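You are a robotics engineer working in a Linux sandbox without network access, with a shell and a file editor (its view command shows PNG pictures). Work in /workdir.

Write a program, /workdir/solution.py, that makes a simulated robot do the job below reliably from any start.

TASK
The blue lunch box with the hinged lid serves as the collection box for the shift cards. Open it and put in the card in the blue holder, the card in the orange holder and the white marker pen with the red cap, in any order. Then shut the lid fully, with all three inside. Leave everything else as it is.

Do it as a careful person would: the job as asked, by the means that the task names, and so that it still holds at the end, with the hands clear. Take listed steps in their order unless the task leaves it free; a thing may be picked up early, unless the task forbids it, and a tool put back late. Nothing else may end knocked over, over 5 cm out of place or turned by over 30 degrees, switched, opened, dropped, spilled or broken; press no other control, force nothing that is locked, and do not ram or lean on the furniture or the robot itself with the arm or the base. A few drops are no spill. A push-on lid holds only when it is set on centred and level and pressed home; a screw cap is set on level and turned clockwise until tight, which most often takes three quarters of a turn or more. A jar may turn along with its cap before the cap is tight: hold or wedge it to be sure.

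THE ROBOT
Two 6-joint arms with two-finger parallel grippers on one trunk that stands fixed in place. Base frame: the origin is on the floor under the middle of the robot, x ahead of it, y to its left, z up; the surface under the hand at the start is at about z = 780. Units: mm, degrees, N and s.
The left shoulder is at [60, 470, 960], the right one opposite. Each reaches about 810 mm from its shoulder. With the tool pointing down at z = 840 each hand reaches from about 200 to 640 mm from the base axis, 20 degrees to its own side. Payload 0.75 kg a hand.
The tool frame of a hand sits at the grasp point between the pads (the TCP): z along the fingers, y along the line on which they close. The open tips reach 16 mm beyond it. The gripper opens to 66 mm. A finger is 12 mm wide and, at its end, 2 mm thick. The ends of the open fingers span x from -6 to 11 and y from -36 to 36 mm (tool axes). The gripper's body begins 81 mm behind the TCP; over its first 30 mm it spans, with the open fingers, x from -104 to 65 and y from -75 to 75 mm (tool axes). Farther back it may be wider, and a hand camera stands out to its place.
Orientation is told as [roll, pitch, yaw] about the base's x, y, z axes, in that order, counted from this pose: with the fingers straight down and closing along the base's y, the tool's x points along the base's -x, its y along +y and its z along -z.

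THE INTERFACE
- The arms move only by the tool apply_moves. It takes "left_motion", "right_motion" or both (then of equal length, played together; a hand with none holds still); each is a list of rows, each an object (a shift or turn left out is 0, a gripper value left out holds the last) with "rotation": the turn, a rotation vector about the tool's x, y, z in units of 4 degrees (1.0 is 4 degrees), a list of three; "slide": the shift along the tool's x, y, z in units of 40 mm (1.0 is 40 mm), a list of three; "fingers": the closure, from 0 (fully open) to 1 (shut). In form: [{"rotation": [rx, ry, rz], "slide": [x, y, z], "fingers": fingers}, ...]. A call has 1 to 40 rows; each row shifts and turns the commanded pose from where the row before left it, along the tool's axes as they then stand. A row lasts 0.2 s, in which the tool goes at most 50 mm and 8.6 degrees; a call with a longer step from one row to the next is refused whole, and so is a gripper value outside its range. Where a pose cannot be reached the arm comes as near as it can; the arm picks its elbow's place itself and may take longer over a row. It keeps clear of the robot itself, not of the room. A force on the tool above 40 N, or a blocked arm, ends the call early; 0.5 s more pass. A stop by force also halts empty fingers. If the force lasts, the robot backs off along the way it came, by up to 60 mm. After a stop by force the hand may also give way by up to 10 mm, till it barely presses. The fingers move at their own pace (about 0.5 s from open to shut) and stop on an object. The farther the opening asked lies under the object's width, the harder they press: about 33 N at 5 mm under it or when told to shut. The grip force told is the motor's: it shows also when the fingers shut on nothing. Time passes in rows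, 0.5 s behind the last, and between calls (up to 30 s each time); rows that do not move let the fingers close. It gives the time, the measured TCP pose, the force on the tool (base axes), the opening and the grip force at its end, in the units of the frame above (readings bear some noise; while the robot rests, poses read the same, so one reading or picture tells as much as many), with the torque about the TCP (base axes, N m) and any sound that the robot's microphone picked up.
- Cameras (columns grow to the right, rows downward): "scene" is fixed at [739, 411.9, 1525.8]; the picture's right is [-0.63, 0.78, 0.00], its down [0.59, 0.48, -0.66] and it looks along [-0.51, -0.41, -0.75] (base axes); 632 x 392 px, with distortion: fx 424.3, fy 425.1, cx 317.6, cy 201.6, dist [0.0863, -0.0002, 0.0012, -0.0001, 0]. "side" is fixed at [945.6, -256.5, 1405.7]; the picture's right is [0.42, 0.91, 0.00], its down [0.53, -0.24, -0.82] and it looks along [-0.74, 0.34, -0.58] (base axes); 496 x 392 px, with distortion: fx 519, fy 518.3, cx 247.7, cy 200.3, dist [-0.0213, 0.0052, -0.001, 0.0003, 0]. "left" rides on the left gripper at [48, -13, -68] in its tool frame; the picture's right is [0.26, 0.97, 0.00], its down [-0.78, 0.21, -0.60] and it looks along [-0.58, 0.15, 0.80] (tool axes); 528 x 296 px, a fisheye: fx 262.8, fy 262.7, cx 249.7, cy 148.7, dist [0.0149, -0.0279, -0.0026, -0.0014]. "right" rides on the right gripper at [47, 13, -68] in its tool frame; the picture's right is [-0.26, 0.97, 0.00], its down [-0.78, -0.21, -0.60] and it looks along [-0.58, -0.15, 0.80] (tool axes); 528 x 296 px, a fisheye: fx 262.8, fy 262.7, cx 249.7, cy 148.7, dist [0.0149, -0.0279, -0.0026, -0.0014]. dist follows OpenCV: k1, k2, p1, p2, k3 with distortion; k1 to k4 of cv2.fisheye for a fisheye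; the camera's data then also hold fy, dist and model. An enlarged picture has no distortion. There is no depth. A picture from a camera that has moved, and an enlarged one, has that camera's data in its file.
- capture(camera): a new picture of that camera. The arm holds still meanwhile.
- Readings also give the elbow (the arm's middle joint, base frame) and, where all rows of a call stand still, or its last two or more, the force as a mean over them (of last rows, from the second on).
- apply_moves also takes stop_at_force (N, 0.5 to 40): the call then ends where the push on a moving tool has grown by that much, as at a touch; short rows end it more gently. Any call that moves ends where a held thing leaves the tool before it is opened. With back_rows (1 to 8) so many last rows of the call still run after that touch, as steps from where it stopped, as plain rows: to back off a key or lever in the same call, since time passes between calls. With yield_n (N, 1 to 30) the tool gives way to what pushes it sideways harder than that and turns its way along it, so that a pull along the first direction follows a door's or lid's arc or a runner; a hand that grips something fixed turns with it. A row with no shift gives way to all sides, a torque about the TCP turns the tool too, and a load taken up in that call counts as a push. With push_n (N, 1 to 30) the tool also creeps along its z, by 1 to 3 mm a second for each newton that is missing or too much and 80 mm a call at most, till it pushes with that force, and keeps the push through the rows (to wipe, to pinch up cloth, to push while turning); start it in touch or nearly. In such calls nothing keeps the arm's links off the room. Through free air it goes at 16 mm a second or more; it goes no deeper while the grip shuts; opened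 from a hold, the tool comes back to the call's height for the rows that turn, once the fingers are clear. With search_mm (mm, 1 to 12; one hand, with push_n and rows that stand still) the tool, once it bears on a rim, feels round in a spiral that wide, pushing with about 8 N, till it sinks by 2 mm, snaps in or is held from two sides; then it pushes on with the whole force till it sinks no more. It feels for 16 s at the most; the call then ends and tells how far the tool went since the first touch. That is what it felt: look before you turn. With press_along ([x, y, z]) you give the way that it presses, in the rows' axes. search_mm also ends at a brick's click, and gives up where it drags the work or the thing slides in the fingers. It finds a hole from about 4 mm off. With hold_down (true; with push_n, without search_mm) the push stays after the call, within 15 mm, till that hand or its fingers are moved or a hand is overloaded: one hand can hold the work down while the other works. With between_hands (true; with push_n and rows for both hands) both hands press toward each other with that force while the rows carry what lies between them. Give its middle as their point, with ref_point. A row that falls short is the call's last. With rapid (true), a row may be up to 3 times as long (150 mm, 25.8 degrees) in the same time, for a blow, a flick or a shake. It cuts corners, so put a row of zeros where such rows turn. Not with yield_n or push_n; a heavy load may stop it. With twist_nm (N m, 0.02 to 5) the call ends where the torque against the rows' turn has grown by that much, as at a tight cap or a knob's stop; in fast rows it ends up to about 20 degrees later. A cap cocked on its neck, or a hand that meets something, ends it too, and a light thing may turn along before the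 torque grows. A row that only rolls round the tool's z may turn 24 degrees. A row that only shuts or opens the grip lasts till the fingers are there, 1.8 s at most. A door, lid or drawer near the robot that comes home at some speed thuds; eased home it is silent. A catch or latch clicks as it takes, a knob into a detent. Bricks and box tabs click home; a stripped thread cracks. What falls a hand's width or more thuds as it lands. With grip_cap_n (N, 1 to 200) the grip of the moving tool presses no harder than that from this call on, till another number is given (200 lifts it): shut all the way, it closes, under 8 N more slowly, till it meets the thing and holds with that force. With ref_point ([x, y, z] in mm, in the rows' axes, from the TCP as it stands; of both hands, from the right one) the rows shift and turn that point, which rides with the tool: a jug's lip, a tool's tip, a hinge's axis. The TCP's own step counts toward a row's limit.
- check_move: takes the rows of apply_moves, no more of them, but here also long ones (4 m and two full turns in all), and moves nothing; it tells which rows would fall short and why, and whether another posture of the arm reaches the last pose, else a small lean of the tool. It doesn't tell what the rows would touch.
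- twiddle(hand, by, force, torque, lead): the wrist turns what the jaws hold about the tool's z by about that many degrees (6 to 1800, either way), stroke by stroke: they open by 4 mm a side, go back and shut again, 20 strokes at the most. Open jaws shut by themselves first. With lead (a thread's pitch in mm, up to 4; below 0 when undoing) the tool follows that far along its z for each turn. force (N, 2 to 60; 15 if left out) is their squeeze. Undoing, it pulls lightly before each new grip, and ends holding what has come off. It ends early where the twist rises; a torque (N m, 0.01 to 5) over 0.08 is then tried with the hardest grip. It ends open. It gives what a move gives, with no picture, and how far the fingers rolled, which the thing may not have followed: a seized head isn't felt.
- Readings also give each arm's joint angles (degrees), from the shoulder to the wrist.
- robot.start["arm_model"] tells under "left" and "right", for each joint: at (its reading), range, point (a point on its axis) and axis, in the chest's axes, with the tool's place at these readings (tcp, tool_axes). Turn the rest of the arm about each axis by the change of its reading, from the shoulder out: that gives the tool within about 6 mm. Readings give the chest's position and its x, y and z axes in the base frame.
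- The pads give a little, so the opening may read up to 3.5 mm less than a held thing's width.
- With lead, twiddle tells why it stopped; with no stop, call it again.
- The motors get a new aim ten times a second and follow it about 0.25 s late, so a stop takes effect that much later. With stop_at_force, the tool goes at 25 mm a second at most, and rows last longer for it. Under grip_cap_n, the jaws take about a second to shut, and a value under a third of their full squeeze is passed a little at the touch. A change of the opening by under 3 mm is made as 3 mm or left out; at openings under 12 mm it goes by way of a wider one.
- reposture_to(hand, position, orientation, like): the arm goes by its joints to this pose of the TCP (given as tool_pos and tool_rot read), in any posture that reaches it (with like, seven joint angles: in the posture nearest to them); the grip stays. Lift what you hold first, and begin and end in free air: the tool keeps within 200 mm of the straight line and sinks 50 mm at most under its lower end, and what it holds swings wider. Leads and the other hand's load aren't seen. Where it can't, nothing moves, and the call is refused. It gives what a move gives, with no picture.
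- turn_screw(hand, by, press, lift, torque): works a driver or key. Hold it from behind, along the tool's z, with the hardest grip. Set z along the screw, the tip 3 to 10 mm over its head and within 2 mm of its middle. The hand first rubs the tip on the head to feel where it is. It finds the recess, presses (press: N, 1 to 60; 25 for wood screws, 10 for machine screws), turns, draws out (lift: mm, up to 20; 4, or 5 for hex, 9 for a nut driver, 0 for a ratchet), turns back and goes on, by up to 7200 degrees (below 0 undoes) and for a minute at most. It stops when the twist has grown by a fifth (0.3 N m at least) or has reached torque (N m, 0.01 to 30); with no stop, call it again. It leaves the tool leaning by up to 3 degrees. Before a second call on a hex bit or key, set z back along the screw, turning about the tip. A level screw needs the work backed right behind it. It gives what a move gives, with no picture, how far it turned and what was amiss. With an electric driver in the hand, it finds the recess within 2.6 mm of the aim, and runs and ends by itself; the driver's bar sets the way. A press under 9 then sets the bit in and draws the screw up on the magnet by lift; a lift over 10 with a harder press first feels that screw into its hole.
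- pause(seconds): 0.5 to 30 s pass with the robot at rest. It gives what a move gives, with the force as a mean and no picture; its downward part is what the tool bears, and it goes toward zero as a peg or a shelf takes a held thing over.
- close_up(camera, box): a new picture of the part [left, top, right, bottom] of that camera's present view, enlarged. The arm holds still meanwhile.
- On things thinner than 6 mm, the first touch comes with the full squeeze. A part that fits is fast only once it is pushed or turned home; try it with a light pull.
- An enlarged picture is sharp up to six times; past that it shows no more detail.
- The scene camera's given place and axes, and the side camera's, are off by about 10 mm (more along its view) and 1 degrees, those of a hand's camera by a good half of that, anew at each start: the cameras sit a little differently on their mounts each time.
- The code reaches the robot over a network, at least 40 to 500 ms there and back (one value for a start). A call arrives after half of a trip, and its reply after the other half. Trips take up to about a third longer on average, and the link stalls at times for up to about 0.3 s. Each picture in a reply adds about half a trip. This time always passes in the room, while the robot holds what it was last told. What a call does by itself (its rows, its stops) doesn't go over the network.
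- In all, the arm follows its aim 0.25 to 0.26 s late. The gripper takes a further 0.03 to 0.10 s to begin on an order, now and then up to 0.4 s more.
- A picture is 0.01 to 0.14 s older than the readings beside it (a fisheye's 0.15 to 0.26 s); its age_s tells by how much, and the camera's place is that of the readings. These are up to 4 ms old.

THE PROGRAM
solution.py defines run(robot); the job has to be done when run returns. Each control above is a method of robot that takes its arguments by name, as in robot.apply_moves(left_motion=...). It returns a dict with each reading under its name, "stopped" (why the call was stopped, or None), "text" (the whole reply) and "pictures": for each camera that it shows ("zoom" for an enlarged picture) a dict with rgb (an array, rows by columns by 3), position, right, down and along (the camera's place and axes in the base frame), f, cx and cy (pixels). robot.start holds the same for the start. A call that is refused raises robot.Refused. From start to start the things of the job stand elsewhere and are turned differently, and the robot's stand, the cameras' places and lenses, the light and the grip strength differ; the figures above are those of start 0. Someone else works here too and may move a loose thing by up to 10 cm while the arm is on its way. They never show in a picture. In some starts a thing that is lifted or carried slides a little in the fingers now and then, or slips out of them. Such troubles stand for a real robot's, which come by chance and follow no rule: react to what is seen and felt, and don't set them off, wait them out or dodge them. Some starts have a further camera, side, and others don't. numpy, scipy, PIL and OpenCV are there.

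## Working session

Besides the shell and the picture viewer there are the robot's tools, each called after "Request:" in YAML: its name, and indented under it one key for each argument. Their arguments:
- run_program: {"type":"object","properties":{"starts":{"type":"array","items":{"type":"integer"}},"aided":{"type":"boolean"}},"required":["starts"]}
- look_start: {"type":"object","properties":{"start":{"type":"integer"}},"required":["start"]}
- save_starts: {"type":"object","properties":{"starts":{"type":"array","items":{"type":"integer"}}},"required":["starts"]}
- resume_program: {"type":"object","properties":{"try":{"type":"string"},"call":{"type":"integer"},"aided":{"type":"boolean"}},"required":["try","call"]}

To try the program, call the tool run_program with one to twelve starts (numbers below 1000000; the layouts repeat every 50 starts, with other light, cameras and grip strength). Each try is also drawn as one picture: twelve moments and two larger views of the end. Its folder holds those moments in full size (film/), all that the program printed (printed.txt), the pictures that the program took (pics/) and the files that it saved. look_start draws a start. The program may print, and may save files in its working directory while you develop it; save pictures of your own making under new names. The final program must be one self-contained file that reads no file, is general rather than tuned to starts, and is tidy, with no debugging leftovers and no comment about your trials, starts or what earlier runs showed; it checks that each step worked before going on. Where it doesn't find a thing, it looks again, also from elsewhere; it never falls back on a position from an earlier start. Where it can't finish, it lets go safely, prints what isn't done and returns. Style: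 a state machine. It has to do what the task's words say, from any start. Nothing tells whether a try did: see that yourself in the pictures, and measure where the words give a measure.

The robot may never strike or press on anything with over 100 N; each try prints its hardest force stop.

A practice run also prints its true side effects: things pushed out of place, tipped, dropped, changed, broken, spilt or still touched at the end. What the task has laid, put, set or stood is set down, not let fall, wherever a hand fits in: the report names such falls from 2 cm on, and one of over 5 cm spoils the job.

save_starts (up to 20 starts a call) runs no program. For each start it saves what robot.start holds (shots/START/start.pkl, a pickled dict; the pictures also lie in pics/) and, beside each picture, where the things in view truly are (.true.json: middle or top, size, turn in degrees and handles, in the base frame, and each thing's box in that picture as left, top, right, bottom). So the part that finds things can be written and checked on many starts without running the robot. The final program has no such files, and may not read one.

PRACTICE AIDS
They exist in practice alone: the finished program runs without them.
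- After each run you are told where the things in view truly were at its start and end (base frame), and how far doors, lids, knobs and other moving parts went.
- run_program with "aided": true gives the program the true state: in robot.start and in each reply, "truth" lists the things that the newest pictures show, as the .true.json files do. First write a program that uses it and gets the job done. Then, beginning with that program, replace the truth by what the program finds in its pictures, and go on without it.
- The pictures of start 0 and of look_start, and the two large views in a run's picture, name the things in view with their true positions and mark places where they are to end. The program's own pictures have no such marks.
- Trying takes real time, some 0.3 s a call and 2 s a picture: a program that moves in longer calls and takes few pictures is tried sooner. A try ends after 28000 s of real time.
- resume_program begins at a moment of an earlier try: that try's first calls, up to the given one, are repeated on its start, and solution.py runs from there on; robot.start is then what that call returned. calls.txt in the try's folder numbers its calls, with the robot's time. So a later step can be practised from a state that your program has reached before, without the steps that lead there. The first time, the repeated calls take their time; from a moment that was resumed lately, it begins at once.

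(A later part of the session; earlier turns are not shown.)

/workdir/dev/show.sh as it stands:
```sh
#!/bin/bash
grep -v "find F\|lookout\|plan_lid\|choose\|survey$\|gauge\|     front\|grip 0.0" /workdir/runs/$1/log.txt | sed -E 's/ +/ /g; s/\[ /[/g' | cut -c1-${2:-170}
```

Request:
run_program:
  starts: [178,179,180,181,182,183,184,185,186,187,188,189]
  aided: false

```text
start 178: the program ran to its end; ended at 416 s after 174 calls; force stops 0; side effects: none; picture: runs/037_start178/film.png
truly, at the start (base frame, mm): second lunch box lid middle [436.0, -18.0, 847.0], turned to -0.0 degrees (shut 0.0, open 105.0); shift card holder middle [448.0, 199.0, 783.0], turned -84.0 degrees; shift card holder middle [353.0, -199.0, 783.0], turned -45.0 degrees; marker pen middle [285.0, -52.0, 789.0], turned 60.0 degrees; steel hob knob middle [349.0, -292.0, 792.0], turned 176.0 degrees; steel hob knob middle [401.0, -291.0, 792.0], turned -180.0 degrees; lunch box middle [439.0, -18.0, 801.0], turned -97.0 degrees; height gauge plunger middle [650.0, -210.0, 1004.0], slid to -0.0 (shut 0.0, open 60.0); steel hob knob middle [448.0, -292.0, 792.0], turned -177.0 degrees; height gauge set key middle [650.0, -181.0, 977.0], slid to -0.0 (shut 0.0, open 5.0); 20 mm gauge block middle [515.0, -250.0, 790.0], turned -176.0 degrees; drilled valve casting middle [566.0, -38.0, 792.0], turned 180.0 degrees
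truly, at the end (base frame, mm): second lunch box lid middle [443.0, -20.0, 847.0], turned to -0.0 degrees (shut 0.0, open 105.0); shift card holder middle [453.0, 23.0, 787.0], turned -173.0 degrees; lunch box top [445.0, -21.0, 784.0], turned -97.0 degrees; shift card holder middle [433.0, -43.0, 790.0], turned -96.0 degrees; marker pen middle [424.0, -19.0, 804.0], turned 83.0 degrees; steel hob knob middle [349.0, -292.0, 792.0], turned 176.0 degrees; steel hob knob middle [401.0, -291.0, 792.0], turned -180.0 degrees; steel hob knob middle [448.0, -292.0, 792.0], turned -177.0 degrees; 20 mm gauge block middle [515.0, -250.0, 790.0], turned -176.0 degrees
truly, parts that move: second lunch box lid turns from 0 (shut) to 105 (open) degrees: -0 at the start, -0 to 105 on the way, -0 at the end; height gauge plunger slides from 0 (shut) to 60 (open) mm: -0 at the start, -0 to -0 on the way, -0 at the end; height gauge set key slides from 0 (shut) to 5 (open) mm: -0 at the start, -0 to -0 on the way, -0 at the end; main bench right drawer slides from 0 (shut) to 320 (open) mm: 0 at the start, 0 to 0 on the way, 0 at the end
Setback in pick: the orange card is not in the fingers
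Done: both cards and the pen are in the shut box.
{'open_lid': 1, 'aim': 4, 'pick': 4, 'stow': 3, 'recover': 1, 'shut_lid': 1} {'orange card': 0} 442s

start 179: the program ran to its end; ended at 555 s after 188 calls; force stops 0; side effects: none; picture: runs/037_start179/film.png
truly, at the start (base frame, mm): second lunch box lid middle [499.0, 65.0, 847.0], turned to -0.0 degrees (shut 0.0, open 105.0); shift card holder middle [410.0, 261.0, 783.0], turned 158.0 degrees; shift card holder middle [437.0, -162.0, 783.0], turned -138.0 degrees; marker pen middle [303.0, -91.0, 789.0], turned -37.0 degrees; height gauge set key middle [600.0, -181.0, 977.0], slid to -0.0 (shut 0.0, open 5.0); height gauge plunger middle [600.0, -210.0, 1004.0], slid to -0.0 (shut 0.0, open 60.0); steel hob knob middle [299.0, -292.0, 792.0], turned 176.0 degrees; lunch box middle [499.0, 68.0, 801.0], turned -1.0 degrees; steel hob knob middle [351.0, -291.0, 792.0], turned -180.0 degrees; steel hob knob middle [398.0, -292.0, 792.0], turned -177.0 degrees; 20 mm gauge block middle [465.0, -250.0, 790.0], turned -176.0 degrees; drilled valve casting middle [596.0, -38.0, 792.0], turned 180.0 degrees
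truly, at the end (base frame, mm): second lunch box lid middle [499.0, 71.0, 847.0], turned to -0.0 degrees (shut 0.0, open 105.0); shift card holder middle [451.0, 75.0, 787.0], turned -64.0 degrees; lunch box top [500.0, 74.0, 784.0], turned -4.0 degrees; shift card holder middle [451.0, 71.0, 793.0], turned -94.0 degrees; marker pen middle [494.0, 50.0, 802.0], turned -6.0 degrees; steel hob knob middle [299.0, -292.0, 792.0], turned 176.0 degrees; steel hob knob middle [351.0, -291.0, 792.0], turned -180.0 degrees; steel hob knob middle [398.0, -292.0, 792.0], turned -177.0 degrees; 20 mm gauge block middle [465.0, -250.0, 790.0], turned -176.0 degrees; cotton rag middle [437.0, -452.0, 781.0], its own corners [[571.0, -364.0, 781.0], [314.0, -359.0, 782.0], [307.0, -531.0, 781.0], [563.0, -536.0, 781.0]], 100% lying open; height gauge plunger middle [600.0, -210.0, 1004.0], slid to -0.0 (shut 0.0, open 60.0); height gauge set key middle [600.0, -181.0, 977.0], slid to -0.0 (shut 0.0, open 5.0)
truly, parts that move: second lunch box lid turns from 0 (shut) to 105 (open) degrees: -0 at the start, -0 to 105 on the way, -0 at the end; height gauge set key slides from 0 (shut) to 5 (open) mm: -0 at the start, -0 to -0 on the way, -0 at the end; height gauge plunger slides from 0 (shut) to 60 (open) mm: -0 at the start, -0 to -0 on the way, -0 at the end; main bench right drawer slides from 0 (shut) to 320 (open) mm: 0 at the start, 0 to 0 on the way, 0 at the end
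Done: both cards and the pen are in the shut box.
{'pick': 5, 'set_down': 2, 'open_lid': 1, 'aim': 3, 'stow': 3, 'shut_lid': 1} {} 549s

start 180: the program ran to its end; ended at 581 s after 211 calls; force stops 0; side effects: none; picture: runs/037_start180/film.png
truly, at the start (base frame, mm): second lunch box lid middle [560.0, -40.0, 847.0], turned to -0.0 degrees (shut 0.0, open 105.0); shift card holder middle [592.0, 154.0, 783.0], turned 109.0 degrees; shift card holder middle [377.0, -276.0, 783.0], turned 173.0 degrees; marker pen middle [413.0, 86.0, 789.0], turned 14.0 degrees; steel hob knob middle [299.0, -342.0, 792.0], turned 176.0 degrees; steel hob knob middle [351.0, -341.0, 792.0], turned -180.0 degrees; height gauge set key middle [600.0, -231.0, 977.0], slid to -0.0 (shut 0.0, open 5.0); height gauge plunger middle [600.0, -260.0, 1004.0], slid to -0.0 (shut 0.0, open 60.0); steel hob knob middle [398.0, -342.0, 792.0], turned -177.0 degrees; 20 mm gauge block middle [465.0, -300.0, 790.0], turned -176.0 degrees; lunch box middle [563.0, -40.0, 801.0], turned -90.0 degrees
truly, at the end (base frame, mm): second lunch box lid middle [566.0, -32.0, 847.0], turned to -0.0 degrees (shut 0.0, open 105.0); shift card holder middle [573.0, 20.0, 787.0], turned 89.0 degrees; shift card holder middle [560.0, -55.0, 787.0], turned 177.0 degrees; marker pen middle [554.0, -35.0, 799.0], turned 89.0 degrees; steel hob knob middle [299.0, -342.0, 792.0], turned 176.0 degrees; steel hob knob middle [351.0, -341.0, 792.0], turned -180.0 degrees; steel hob knob middle [398.0, -342.0, 792.0], turned -177.0 degrees; 20 mm gauge block middle [465.0, -300.0, 790.0], turned -176.0 degrees; height gauge plunger middle [600.0, -260.0, 1004.0], slid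 to -0.0 (shut 0.0, open 60.0); height gauge set key middle [600.0, -231.0, 977.0], slid to -0.0 (shut 0.0, open 5.0)
truly, parts that move: second lunch box lid turns from 0 (shut) to 105 (open) degrees: -0 at the start, -0 to 105 on the way, -0 at the end; height gauge set key slides from 0 (shut) to 5 (open) mm: -0 at the start, -0 to -0 on the way, -0 at the end; height gauge plunger slides from 0 (shut) to 60 (open) mm: -0 at the start, -0 to -0 on the way, -0 at the end; main bench right drawer slides from 0 (shut) to 320 (open) mm: 0 at the start, 0 to 0 on the way, 0 at the end
Done: both cards and the pen are in the shut box.
{'pick': 4, 'set_down': 1, 'drag': 2, 'open_lid': 1, 'aim': 3, 'stow': 3, 'shut_lid': 1} {} 799s

start 181: the program ran to its end; ended at 631 s after 222 calls; force stops 0; side effects: none; picture: runs/037_start181/film.png
truly, at the start (base frame, mm): second lunch box lid middle [438.0, 176.0, 847.0], turned to -0.0 degrees (shut 0.0, open 105.0); shift card holder middle [247.0, 279.0, 783.0], turned 52.0 degrees; shift card holder middle [255.0, -112.0, 783.0], turned 47.0 degrees; marker pen middle [255.0, 103.0, 789.0], turned -144.0 degrees; cotton rag middle [438.0, -402.0, 781.0], its own corners [[571.0, -313.0, 781.0], [315.0, -309.0, 782.0], [307.0, -481.0, 781.0], [564.0, -486.0, 781.0]], 100% lying open; steel hob knob middle [398.0, -242.0, 792.0], turned -177.0 degrees; steel hob knob middle [351.0, -241.0, 792.0], turned -180.0 degrees; steel hob knob middle [299.0, -242.0, 792.0], turned 176.0 degrees; 20 mm gauge block middle [465.0, -200.0, 790.0], turned -176.0 degrees; height gauge plunger middle [600.0, -160.0, 1004.0], slid to -0.0 (shut 0.0, open 60.0); lunch box middle [435.0, 176.0, 801.0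], turned 81.0 degrees; height gauge set key middle [600.0, -131.0, 977.0], slid to -0.0 (shut 0.0, open 5.0)
truly, at the end (base frame, mm): second lunch box lid middle [432.0, 178.0, 847.0], turned to -0.0 degrees (shut 0.0, open 105.0); shift card holder middle [444.0, 205.0, 787.0], turned 84.0 degrees; shift card holder middle [420.0, 158.0, 792.0], turned 172.0 degrees; marker pen middle [433.0, 150.0, 803.0], turned -96.0 degrees; steel hob knob middle [299.0, -242.0, 792.0], turned 176.0 degrees; steel hob knob middle [351.0, -241.0, 792.0], turned -180.0 degrees; steel hob knob middle [398.0, -242.0, 792.0], turned -177.0 degrees; lunch box middle [430.0, 178.0, 801.0], turned 83.0 degrees; 20 mm gauge block middle [465.0, -200.0, 790.0], turned -176.0 degrees; cotton rag middle [438.0, -402.0, 781.0], its own corners [[571.0, -313.0, 781.0], [315.0, -309.0, 782.0], [307.0, -481.0, 781.0], [564.0, -486.0, 781.0]], 100% lying open; height gauge plunger middle [600.0, -160.0, 1004.0], slid to -0.0 (shut 0.0, open 60.0)
truly, parts that move: second lunch box lid turns from 0 (shut) to 105 (open) degrees: -0 at the start, -0 to 105 on the way, -0 at the end; height gauge plunger slides from 0 (shut) to 60 (open) mm: -0 at the start, -0 to -0 on the way, -0 at the end; height gauge set key slides from 0 (shut) to 5 (open) mm: -0 at the start, -0 to -0 on the way, -0 at the end; main bench right drawer slides from 0 (shut) to 320 (open) mm: 0 at the start, 0 to 0 on the way, 0 at the end
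Setback in set_down: the right arm stopped: stopped in row 4 (right hand): the held thing left the tool; the commanded pose is now the measured one
Done: both cards and the pen are in the shut box.
{'pick': 6, 'set_down': 3, 'recover': 1, 'open_lid': 1, 'aim': 3, 'stow': 3, 'shut_lid': 1} {'orange card': 0} 788s

start 182: the program ran to its end; ended at 499 s after 187 calls; force stops 0; side effects: none; picture: runs/037_start182/film.png
truly, at the start (base frame, mm): second lunch box lid middle [525.0, 70.0, 847.0], turned to -0.0 degrees (shut 0.0, open 105.0); shift card holder middle [541.0, 259.0, 783.0], turned 41.0 degrees; shift card holder middle [406.0, -152.0, 783.0], turned -144.0 degrees; marker pen middle [329.0, 75.0, 789.0], turned 162.0 degrees; steel hob knob middle [349.0, -242.0, 792.0], turned 176.0 degrees; lunch box middle [527.0, 71.0, 801.0], turned -65.0 degrees; steel hob knob middle [401.0, -241.0, 792.0], turned -180.0 degrees; height gauge plunger middle [650.0, -160.0, 1004.0], slid to -0.0 (shut 0.0, open 60.0); steel hob knob middle [448.0, -242.0, 792.0], turned -177.0 degrees; height gauge set key middle [650.0, -131.0, 977.0], slid to -0.0 (shut 0.0, open 5.0); 20 mm gauge block middle [515.0, -200.0, 790.0], turned -176.0 degrees
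truly, at the end (base frame, mm): second lunch box lid middle [532.0, 73.0, 847.0], turned to -0.0 degrees (shut 0.0, open 105.0); shift card holder middle [525.0, 95.0, 787.0], turned 11.0 degrees; lunch box top [535.0, 74.0, 784.0], turned -65.0 degrees; shift card holder middle [524.0, 95.0, 793.0], turned -5.0 degrees; marker pen middle [521.0, 93.0, 805.0], turned 146.0 degrees; steel hob knob middle [349.0, -242.0, 792.0], turned 176.0 degrees; steel hob knob middle [401.0, -241.0, 792.0], turned -180.0 degrees; steel hob knob middle [448.0, -242.0, 792.0], turned -177.0 degrees; 20 mm gauge block middle [515.0, -200.0, 790.0], turned -176.0 degrees; cotton rag middle [487.0, -402.0, 781.0], its own corners [[621.0, -314.0, 781.0], [364.0, -309.0, 782.0], [357.0, -481.0, 781.0], [613.0, -486.0, 781.0]], 100% lying open
truly, parts that move: second lunch box lid turns from 0 (shut) to 105 (open) degrees: -0 at the start, -0 to 105 on the way, -0 at the end; height gauge plunger slides from 0 (shut) to 60 (open) mm: -0 at the start, -0 to -0 on the way, -0 at the end; height gauge set key slides from 0 (shut) to 5 (open) mm: -0 at the start, -0 to -0 on the way, -0 at the end; main bench right drawer slides from 0 (shut) to 320 (open) mm: 0 at the start, 0 to 0 on the way, 0 at the end
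Setback in set_down: the left arm stopped: stopped in row 8 (left hand): the held thing left the tool; the commanded pose is now the measured one
Done: both cards and the pen are in the shut box.
{'pick': 5, 'set_down': 2, 'recover': 1, 'open_lid': 1, 'aim': 3, 'stow': 3, 'shut_lid': 1} {'blue card': 0} 519s

start 183: the program ran to its end; ended at 498 s after 166 calls; force stops 0; side effects: none; picture: runs/037_start183/film.png
truly, at the start (base frame, mm): second lunch box lid middle [369.0, 31.0, 847.0], turned to -0.0 degrees (shut 0.0, open 105.0); shift card holder middle [472.0, 232.0, 783.0], turned 31.0 degrees; shift card holder middle [345.0, -201.0, 783.0], turned 161.0 degrees; marker pen middle [222.0, 45.0, 789.0], turned 74.0 degrees; lunch box middle [366.0, 31.0, 801.0], turned 84.0 degrees; height gauge set key middle [600.0, -181.0, 977.0], slid to -0.0 (shut 0.0, open 5.0); steel hob knob middle [299.0, -292.0, 792.0], turned 176.0 degrees; height gauge plunger middle [600.0, -210.0, 1004.0], slid to -0.0 (shut 0.0, open 60.0); steel hob knob middle [351.0, -291.0, 792.0], turned -180.0 degrees; drilled valve casting middle [501.0, -38.0, 792.0], turned 180.0 degrees; steel hob knob middle [398.0, -292.0, 792.0], turned -177.0 degrees; 20 mm gauge block middle [465.0, -250.0, 790.0], turned -176.0 degrees; drilled valve casting middle [576.0, -39.0, 792.0], turned 180.0 degrees
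truly, at the end (base frame, mm): second lunch box lid middle [356.0, 26.0, 847.0], turned to -0.0 degrees (shut 0.0, open 105.0); shift card holder middle [349.0, 53.0, 787.0], turned -2.0 degrees; shift card holder middle [348.0, -19.0, 787.0], turned 177.0 degrees; marker pen middle [359.0, 56.0, 799.0], turned 57.0 degrees; steel hob knob middle [299.0, -292.0, 792.0], turned 176.0 degrees; steel hob knob middle [351.0, -291.0, 792.0], turned -180.0 degrees; steel hob knob middle [398.0, -292.0, 792.0], turned -177.0 degrees; 20 mm gauge block middle [465.0, -250.0, 790.0], turned -176.0 degrees; lunch box middle [353.0, 27.0, 801.0], turned 86.0 degrees; cotton rag middle [437.0, -452.0, 781.0], its own corners [[571.0, -364.0, 781.0], [314.0, -359.0, 782.0], [307.0, -531.0, 781.0], [563.0, -536.0, 781.0]], 100% lying open; height gauge plunger middle [600.0, -210.0, 1004.0], slid to -0.0 (shut 0.0, open 60.0); height gauge set key middle [600.0, -181.0, 977.0], slid to -0.0 (shut 0.0, open 5.0)
truly, parts that move: second lunch box lid turns from 0 (shut) to 105 (open) degrees: -0 at the start, -0 to 105 on the way, -0 at the end; height gauge set key slides from 0 (shut) to 5 (open) mm: -0 at the start, -0 to -0 on the way, -0 at the end; height gauge plunger slides from 0 (shut) to 60 (open) mm: -0 at the start, -0 to -0 on the way, -0 at the end; main bench right drawer slides from 0 (shut) to 320 (open) mm: 0 at the start, 0 to 0 on the way, 0 at the end
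Done: both cards and the pen are in the shut box.
{'pick': 4, 'set_down': 1, 'open_lid': 1, 'aim': 3, 'stow': 3, 'shut_lid': 1} {} 549s

start 184: the program ran to its end; ended at 663 s after 228 calls; force stops 0; side effects: none; picture: runs/037_start184/film.png
truly, at the start (base frame, mm): second lunch box lid middle [528.0, 146.0, 847.0], turned to -0.0 degrees (shut 0.0, open 105.0); shift card holder middle [645.0, 242.0, 783.0], turned -79.0 degrees; shift card holder middle [333.0, -152.0, 783.0], turned -120.0 degrees; marker pen middle [318.0, 93.0, 789.0], turned -127.0 degrees; height gauge set key middle [600.0, -181.0, 977.0], slid to -0.0 (shut 0.0, open 5.0); lunch box middle [525.0, 146.0, 801.0], turned 92.0 degrees; height gauge plunger middle [600.0, -210.0, 1004.0], slid to -0.0 (shut 0.0, open 60.0); steel hob knob middle [299.0, -292.0, 792.0], turned 176.0 degrees; steel hob knob middle [351.0, -291.0, 792.0], turned -180.0 degrees; steel hob knob middle [398.0, -292.0, 792.0], turned -177.0 degrees; 20 mm gauge block middle [465.0, -250.0, 790.0], turned -176.0 degrees
truly, at the end (base frame, mm): second lunch box lid middle [537.0, 142.0, 847.0], turned to -0.0 degrees (shut 0.0, open 105.0); shift card holder middle [527.0, 163.0, 787.0], turned -104.0 degrees; lunch box top [534.0, 142.0, 784.0], turned 91.0 degrees; marker pen middle [547.0, 115.0, 804.0], turned -59.0 degrees; steel hob knob middle [299.0, -292.0, 792.0], turned 176.0 degrees; steel hob knob middle [351.0, -291.0, 792.0], turned -180.0 degrees; steel hob knob middle [398.0, -292.0, 792.0], turned -177.0 degrees; 20 mm gauge block middle [465.0, -250.0, 790.0], turned -176.0 degrees; cotton rag middle [438.0, -452.0, 781.0], its own corners [[571.0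, -363.0, 781.0], [315.0, -359.0, 782.0], [307.0, -531.0, 781.0], [564.0, -536.0, 781.0]], 100% lying open; height gauge plunger middle [600.0, -210.0, 1004.0], slid to -0.0 (shut 0.0, open 60.0)
truly, parts that move: second lunch box lid turns from 0 (shut) to 105 (open) degrees: -0 at the start, -0 to 105 on the way, -0 at the end; height gauge set key slides from 0 (shut) to 5 (open) mm: -0 at the start, -0 to -0 on the way, -0 at the end; height gauge plunger slides from 0 (shut) to 60 (open) mm: -0 at the start, -0 to -0 on the way, -0 at the end; main bench right drawer slides from 0 (shut) to 320 (open) mm: 0 at the start, 0 to 0 on the way, 0 at the end
Done: both cards and the pen are in the shut box.
{'pick': 5, 'set_down': 2, 'drag': 2, 'open_lid': 1, 'aim': 3, 'stow': 3, 'shut_lid': 1} {} 787s

start 185: the program ran to its end; ended at 388 s after 144 calls; force stops 0; side effects: none; picture: runs/037_start185/film.png
truly, at the start (base frame, mm): second lunch box lid middle [395.0, -9.0, 847.0], turned to -0.0 degrees (shut 0.0, open 105.0); shift card holder middle [450.0, 168.0, 783.0], turned 67.0 degrees; shift card holder middle [385.0, -182.0, 783.0], turned -133.0 degrees; marker pen middle [248.0, -8.0, 789.0], turned -57.0 degrees; lunch box middle [398.0, -9.0, 801.0], turned -91.0 degrees; steel hob knob middle [299.0, -292.0, 792.0], turned 176.0 degrees; steel hob knob middle [351.0, -291.0, 792.0], turned -180.0 degrees; height gauge set key middle [600.0, -181.0, 977.0], slid to -0.0 (shut 0.0, open 5.0); height gauge plunger middle [600.0, -210.0, 1004.0], slid to -0.0 (shut 0.0, open 60.0); steel hob knob middle [398.0, -292.0, 792.0], turned -177.0 degrees; 20 mm gauge block middle [465.0, -250.0, 790.0], turned -176.0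 degrees; drilled valve casting middle [518.0, -38.0, 792.0], turned 180.0 degrees; drilled valve casting middle [593.0, -39.0, 792.0], turned 180.0 degrees
truly, at the end (base frame, mm): second lunch box lid middle [406.0, -13.0, 847.0], turned to -0.0 degrees (shut 0.0, open 105.0); shift card holder middle [405.0, 16.0, 787.0], turned -2.0 degrees; lunch box top [409.0, -13.0, 784.0], turned -92.0 degrees; shift card holder middle [410.0, -31.0, 791.0], turned 179.0 degrees; marker pen middle [368.0, -22.0, 803.0], turned -88.0 degrees; steel hob knob middle [299.0, -292.0, 792.0], turned 176.0 degrees; steel hob knob middle [351.0, -291.0, 792.0], turned -180.0 degrees; steel hob knob middle [398.0, -292.0, 792.0], turned -177.0 degrees; 20 mm gauge block middle [465.0, -250.0, 790.0], turned -176.0 degrees; cotton rag middle [437.0, -452.0, 781.0], its own corners [[571.0, -364.0, 781.0], [314.0, -359.0, 782.0], [307.0, -531.0, 781.0], [563.0, -536.0, 781.0]], 100% lying open; height gauge plunger middle [600.0, -210.0, 1004.0], slid to -0.0 (shut 0.0, open 60.0); lunch box middle [409.0, -13.0, 801.0], turned -92.0 degrees; height gauge set key middle [600.0, -181.0, 977.0], slid to -0.0 (shut 0.0, open 5.0)
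truly, parts that move: second lunch box lid turns from 0 (shut) to 105 (open) degrees: -0 at the start, -0 to 105 on the way, -0 at the end; height gauge set key slides from 0 (shut) to 5 (open) mm: -0 at the start, -0 to -0 on the way, -0 at the end; height gauge plunger slides from 0 (shut) to 60 (open) mm: -0 at the start, -0 to -0 on the way, -0 at the end; main bench right drawer slides from 0 (shut) to 320 (open) mm: 0 at the start, 0 to 0 on the way, 0 at the end
Done: both cards and the pen are in the shut box.
{'open_lid': 1, 'aim': 3, 'pick': 3, 'stow': 3, 'shut_lid': 1} {} 433s

start 186: the program ran to its end; ended at 637 s after 213 calls; force stops 0; side effects: none; picture: runs/037_start186/film.png
truly, at the start (base frame, mm): second lunch box lid middle [527.0, 187.0, 847.0], turned to -0.0 degrees (shut 0.0, open 105.0); shift card holder middle [636.0, 428.0, 783.0], turned -173.0 degrees; shift card holder middle [326.0, 100.0, 783.0], turned -78.0 degrees; marker pen middle [333.0, 340.0, 789.0], turned -54.0 degrees; cotton rag middle [438.0, -252.0, 781.0], its own corners [[571.0, -163.0, 781.0], [315.0, -159.0, 782.0], [307.0, -331.0, 781.0], [564.0, -336.0, 781.0]], 100% lying open; lunch box middle [524.0, 187.0, 801.0], turned 97.0 degrees; height gauge set key middle [600.0, 19.0, 977.0], slid to -0.0 (shut 0.0, open 5.0); main bench right drawer middle [520.0, 364.0, 666.0], slid to 0.0 (shut 0.0, open 320.0); height gauge plunger middle [600.0, -10.0, 1004.0], slid to -0.0 (shut 0.0, open 60.0)
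truly, at the end (base frame, mm): second lunch box lid middle [536.0, 181.0, 847.0], turned to -0.0 degrees (shut 0.0, open 105.0); shift card holder middle [529.0, 202.0, 793.0], turned 5.0 degrees; marker pen middle [529.0, 213.0, 804.0], turned -54.0 degrees; steel hob knob middle [299.0, -92.0, 792.0], turned 176.0 degrees; steel hob knob middle [351.0, -91.0, 792.0], turned -180.0 degrees; cotton rag middle [438.0, -252.0, 781.0], its own corners [[571.0, -163.0, 781.0], [315.0, -159.0, 782.0], [307.0, -331.0, 781.0], [564.0, -336.0, 781.0]], 100% lying open; steel hob knob middle [398.0, -92.0, 792.0], turned -177.0 degrees; 20 mm gauge block middle [465.0, -50.0, 790.0], turned -176.0 degrees
truly, parts that move: second lunch box lid turns from 0 (shut) to 105 (open) degrees: -0 at the start, -0 to 105 on the way, -0 at the end; height gauge set key slides from 0 (shut) to 5 (open) mm: -0 at the start, -0 to -0 on the way, -0 at the end; main bench right drawer slides from 0 (shut) to 320 (open) mm: 0 at the start, 0 to 0 on the way, 0 at the end; height gauge plunger slides from 0 (shut) to 60 (open) mm: -0 at the start, -0 to -0 on the way, -0 at the end
Done: both cards and the pen are in the shut box.
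{'pick': 4, 'set_down': 1, 'drag': 2, 'open_lid': 1, 'aim': 3, 'stow': 3, 'shut_lid': 1} {} 701s

start 187: the program ran to its end; ended at 412 s after 161 calls; force stops 0; side effects: none; picture: runs/037_start187/film.png
truly, at the start (base frame, mm): second lunch box lid middle [453.0, 10.0, 847.0], turned to -0.0 degrees (shut 0.0, open 105.0); shift card holder middle [429.0, 199.0, 783.0], turned -109.0 degrees; shift card holder middle [334.0, -203.0, 783.0], turned -17.0 degrees; marker pen middle [309.0, -37.0, 789.0], turned -108.0 degrees; lunch box middle [456.0, 10.0, 801.0], turned -90.0 degrees; steel hob knob middle [349.0, -292.0, 792.0], turned 176.0 degrees; steel hob knob middle [401.0, -291.0, 792.0], turned -180.0 degrees; steel hob knob middle [448.0, -292.0, 792.0], turned -177.0 degrees; height gauge plunger middle [650.0, -210.0, 1004.0], slid to -0.0 (shut 0.0, open 60.0); height gauge set key middle [650.0, -181.0, 977.0], slid to -0.0 (shut 0.0, open 5.0); 20 mm gauge block middle [515.0, -250.0, 790.0], turned -176.0 degrees; drilled valve casting middle [573.0, -38.0, 792.0], turned -180.0 degrees
truly, at the end (base frame, mm): second lunch box lid middle [461.0, 4.0, 847.0], turned to -0.0 degrees (shut 0.0, open 105.0); shift card holder middle [464.0, 30.0, 787.0], turned -13.0 degrees; lunch box top [463.0, 4.0, 784.0], turned -88.0 degrees; shift card holder middle [464.0, -42.0, 787.0], turned -14.0 degrees; marker pen middle [441.0, 24.0, 799.0], turned -88.0 degrees; steel hob knob middle [349.0, -292.0, 792.0], turned 176.0 degrees; steel hob knob middle [401.0, -291.0, 792.0], turned -180.0 degrees; steel hob knob middle [448.0, -292.0, 792.0], turned -177.0 degrees; 20 mm gauge block middle [515.0, -250.0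, 790.0], turned -176.0 degrees
truly, parts that move: second lunch box lid turns from 0 (shut) to 105 (open) degrees: -0 at the start, -0 to 105 on the way, -0 at the end; height gauge plunger slides from 0 (shut) to 60 (open) mm: -0 at the start, -0 to -0 on the way, -0 at the end; height gauge set key slides from 0 (shut) to 5 (open) mm: -0 at the start, -0 to -0 on the way, -0 at the end; main bench right drawer slides from 0 (shut) to 320 (open) mm: 0 at the start, 0 to 0 on the way, 0 at the end
Setback in pick: the blue card is not where it was
Done: both cards and the pen are in the shut box.
{'open_lid': 1, 'aim': 4, 'pick': 4, 'recover': 1, 'stow': 3, 'shut_lid': 1} {} 449s

start 188: the program ran to its end; ended at 523 s after 196 calls; force stops 0; side effects: none; picture: runs/037_start188/film.png
truly, at the start (base frame, mm): second lunch box lid middle [450.0, 9.0, 847.0], turned to -0.0 degrees (shut 0.0, open 105.0); shift card holder middle [338.0, 199.0, 783.0], turned 81.0 degrees; shift card holder middle [285.0, -143.0, 783.0], turned -13.0 degrees; marker pen middle [270.0, 55.0, 789.0], turned 0.0 degrees; lunch box middle [453.0, 10.0, 801.0], turned -79.0 degrees; height gauge set key middle [600.0, -181.0, 977.0], slid to -0.0 (shut 0.0, open 5.0); height gauge plunger middle [600.0, -210.0, 1004.0], slid to -0.0 (shut 0.0, open 60.0); steel hob knob middle [299.0, -292.0, 792.0], turned 176.0 degrees; steel hob knob middle [351.0, -291.0, 792.0], turned -180.0 degrees; steel hob knob middle [398.0, -292.0, 792.0], turned -177.0 degrees; 20 mm gauge block middle [465.0, -250.0, 790.0], turned -176.0 degrees; drilled valve casting middle [590.0, -38.0, 792.0], turned 180.0 degrees
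truly, at the end (base frame, mm): second lunch box lid middle [458.0, 10.0, 847.0], turned to -0.0 degrees (shut 0.0, open 105.0); shift card holder middle [458.0, 35.0, 787.0], turned -5.0 degrees; lunch box top [461.0, 10.0, 784.0], turned -79.0 degrees; shift card holder middle [471.0, -34.0, 787.0], turned 11.0 degrees; marker pen middle [443.0, 4.0, 799.0], turned 86.0 degrees; steel hob knob middle [299.0, -292.0, 792.0], turned 176.0 degrees; steel hob knob middle [351.0, -291.0, 792.0], turned -180.0 degrees; steel hob knob middle [398.0, -292.0, 792.0], turned -177.0 degrees; 20 mm gauge block middle [465.0, -250.0, 790.0], turned -176.0 degrees; cotton rag middle [437.0, -452.0, 781.0], its own corners [[571.0, -364.0, 781.0], [314.0, -359.0, 782.0], [307.0, -531.0, 781.0], [563.0, -536.0, 781.0]], 100% lying open; height gauge plunger middle [600.0, -210.0, 1004.0], slid to -0.0 (shut 0.0, open 60.0); height gauge set key middle [600.0, -181.0, 977.0], slid to -0.0 (shut 0.0, open 5.0)
truly, parts that move: second lunch box lid turns from 0 (shut) to 105 (open) degrees: -0 at the start, -0 to 105 on the way, -0 at the end; height gauge set key slides from 0 (shut) to 5 (open) mm: -0 at the start, -0 to -0 on the way, -0 at the end; height gauge plunger slides from 0 (shut) to 60 (open) mm: -0 at the start, -0 to -0 on the way, -0 at the end; main bench right drawer slides from 0 (shut) to 320 (open) mm: 0 at the start, 0 to 0 on the way, 0 at the end
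Setback in stow: the left arm stopped: stopped in row 13 (left hand): the held thing left the tool; the commanded pose is now the measured one
Setback in pick: the right arm stopped: stopped in row 7 (right hand): the held thing left the tool; the commanded pose is now the measured one
Done: both cards and the pen are in the shut box.
{'open_lid': 1, 'aim': 5, 'pick': 5, 'stow': 4, 'recover': 2, 'shut_lid': 1} {'blue card': 0, 'orange card': 0} 536s

start 189: the program ran to its end; ended at 725 s after 228 calls; force stops 0; side effects: none; picture: runs/037_start189/film.png
truly, at the start (base frame, mm): second lunch box lid middle [547.0, 70.0, 847.0], turned to -0.0 degrees (shut 0.0, open 105.0); shift card holder middle [453.0, 222.0, 783.0], turned 1.0 degrees; shift card holder middle [323.0, -216.0, 783.0], turned -1.0 degrees; marker pen middle [298.0, 59.0, 789.0], turned -38.0 degrees; height gauge set key middle [600.0, -181.0, 977.0], slid to -0.0 (shut 0.0, open 5.0); height gauge plunger middle [600.0, -210.0, 1004.0], slid to -0.0 (shut 0.0, open 60.0); steel hob knob middle [299.0, -292.0, 792.0], turned 176.0 degrees; steel hob knob middle [351.0, -291.0, 792.0], turned -180.0 degrees; steel hob knob middle [398.0, -292.0, 792.0], turned -177.0 degrees; 20 mm gauge block middle [465.0, -250.0, 790.0], turned -176.0 degrees; lunch box middle [547.0, 73.0, 801.0], turned -4.0 degrees; drilled valve casting middle [623.0, -38.0, 792.0], turned 180.0 degrees
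truly, at the end (base frame, mm): second lunch box lid middle [553.0, 64.0, 847.0], turned to -0.0 degrees (shut 0.0, open 105.0); shift card holder middle [510.0, 81.0, 787.0], turned -8.0 degrees; steel hob knob middle [299.0, -292.0, 792.0], turned 176.0 degrees; steel hob knob middle [351.0, -291.0, 792.0], turned -180.0 degrees; steel hob knob middle [398.0, -292.0, 792.0], turned -177.0 degrees; 20 mm gauge block middle [465.0, -250.0, 790.0], turned -176.0 degrees; cotton rag middle [437.0, -452.0, 781.0], its own corners [[571.0, -364.0, 781.0], [314.0, -359.0, 782.0], [307.0, -531.0, 781.0], [563.0, -536.0, 781.0]], 100% lying open; height gauge plunger middle [600.0, -210.0, 1004.0], slid to -0.0 (shut 0.0, open 60.0); height gauge set key middle [600.0, -181.0, 977.0], slid to -0.0 (shut 0.0, open 5.0)
truly, parts that move: second lunch box lid turns from 0 (shut) to 105 (open) degrees: -0 at the start, -0 to 105 on the way, -0 at the end; height gauge set key slides from 0 (shut) to 5 (open) mm: -0 at the start, -0 to -0 on the way, -0 at the end; height gauge plunger slides from 0 (shut) to 60 (open) mm: -0 at the start, -0 to -0 on the way, -0 at the end; main bench right drawer slides from 0 (shut) to 320 (open) mm: 0 at the start, 0 to 0 on the way, 0 at the end
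Done: both cards and the pen are in the shut box.
{'pick': 5, 'set_down': 2, 'drag': 2, 'open_lid': 1, 'aim': 3, 'stow': 3, 'shut_lid': 1} {} 796s
```

```bash
cd /workdir && for s in 184 186 189; do echo == $s; dev/show.sh 037_start$s 150 | grep -E "inside|stow|heard|shut_lid"; done; ls runs/037_start189 runs/037_start189/film; ls runs/037_start189/pics | tail -30
```

```text
== 184
[109 467s] stow blue card left 1.2 [-30. -22. 0.] True
 inside 0.73 [381. 164.1 82.5] 
[143 577s] stow orange card left 0.4 [-20. 0. 0.] True
 inside 0.54 [396.1 98.2 90. ] 
[176 665s] stow pen left 0.3 [-15. 0. -10.] True
 inside 0.65 [405.1 101.2 300. ] 
[192 703s] shut_lid
 call 203 ['heard: click'] lid None
== 186
[93 410s] stow blue card left 0.2 [-10. 0. 0.] True
 inside 0.55 [436.6 231.3 0. ] 
[124 483s] stow orange card left 0.1 [10. 0. 0.] True
 inside 0.72 [439.7 231.4 7.5] 
[160 569s] stow pen left 1.0 [-15. 0. -20.] True
 inside 0.69 [448.6 225.4 307.5] 
[176 611s] shut_lid
 call 188 ['heard: click'] lid None
== 189
[91 478s] stow blue card left 0.7 [-10. 0. 0.] True
 inside 0.65 [455.9 72.5 172.5] 
[144 596s] stow orange card left 0.4 [-10. 0. 0.] True
 inside 0.68 [458.7 63.6 0. ] 
[177 667s] stow pen left 0.3 [15. 0. 0.] True
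 inside 0.85 [485.9 39.5 337.5] 
[193 709s] shut_lid
 call 204 ['heard: click'] lid None
runs/037_start189:
calls.txt
dump.pkl
film
film.png
log.txt
pics
printed.txt
solution.py

runs/037_start189/film:
00_0s.png
01_31s.png
02_107s.png
03_134s.png
04_189s.png
05_235s.png
06_326s.png
07_379s.png
08_506s.png
09_595s.png
10_688s.png
11_725s.png
210_scene.json
210_scene.png
211_side.json
211_side.png
218_left.json
218_left.png
223_scene.json
223_scene.png
224_side.json
224_side.png
228_left.json
228_left.png
230_scene.json
230_scene.png
231_side.json
231_side.png
239_scene.json
239_scene.png
240_side.json
240_side.png
243_left.json
243_left.png
246_scene.json
246_scene.png
247_side.json
247_side.png
257_scene.json
257_scene.png
258_side.json
258_side.png
```

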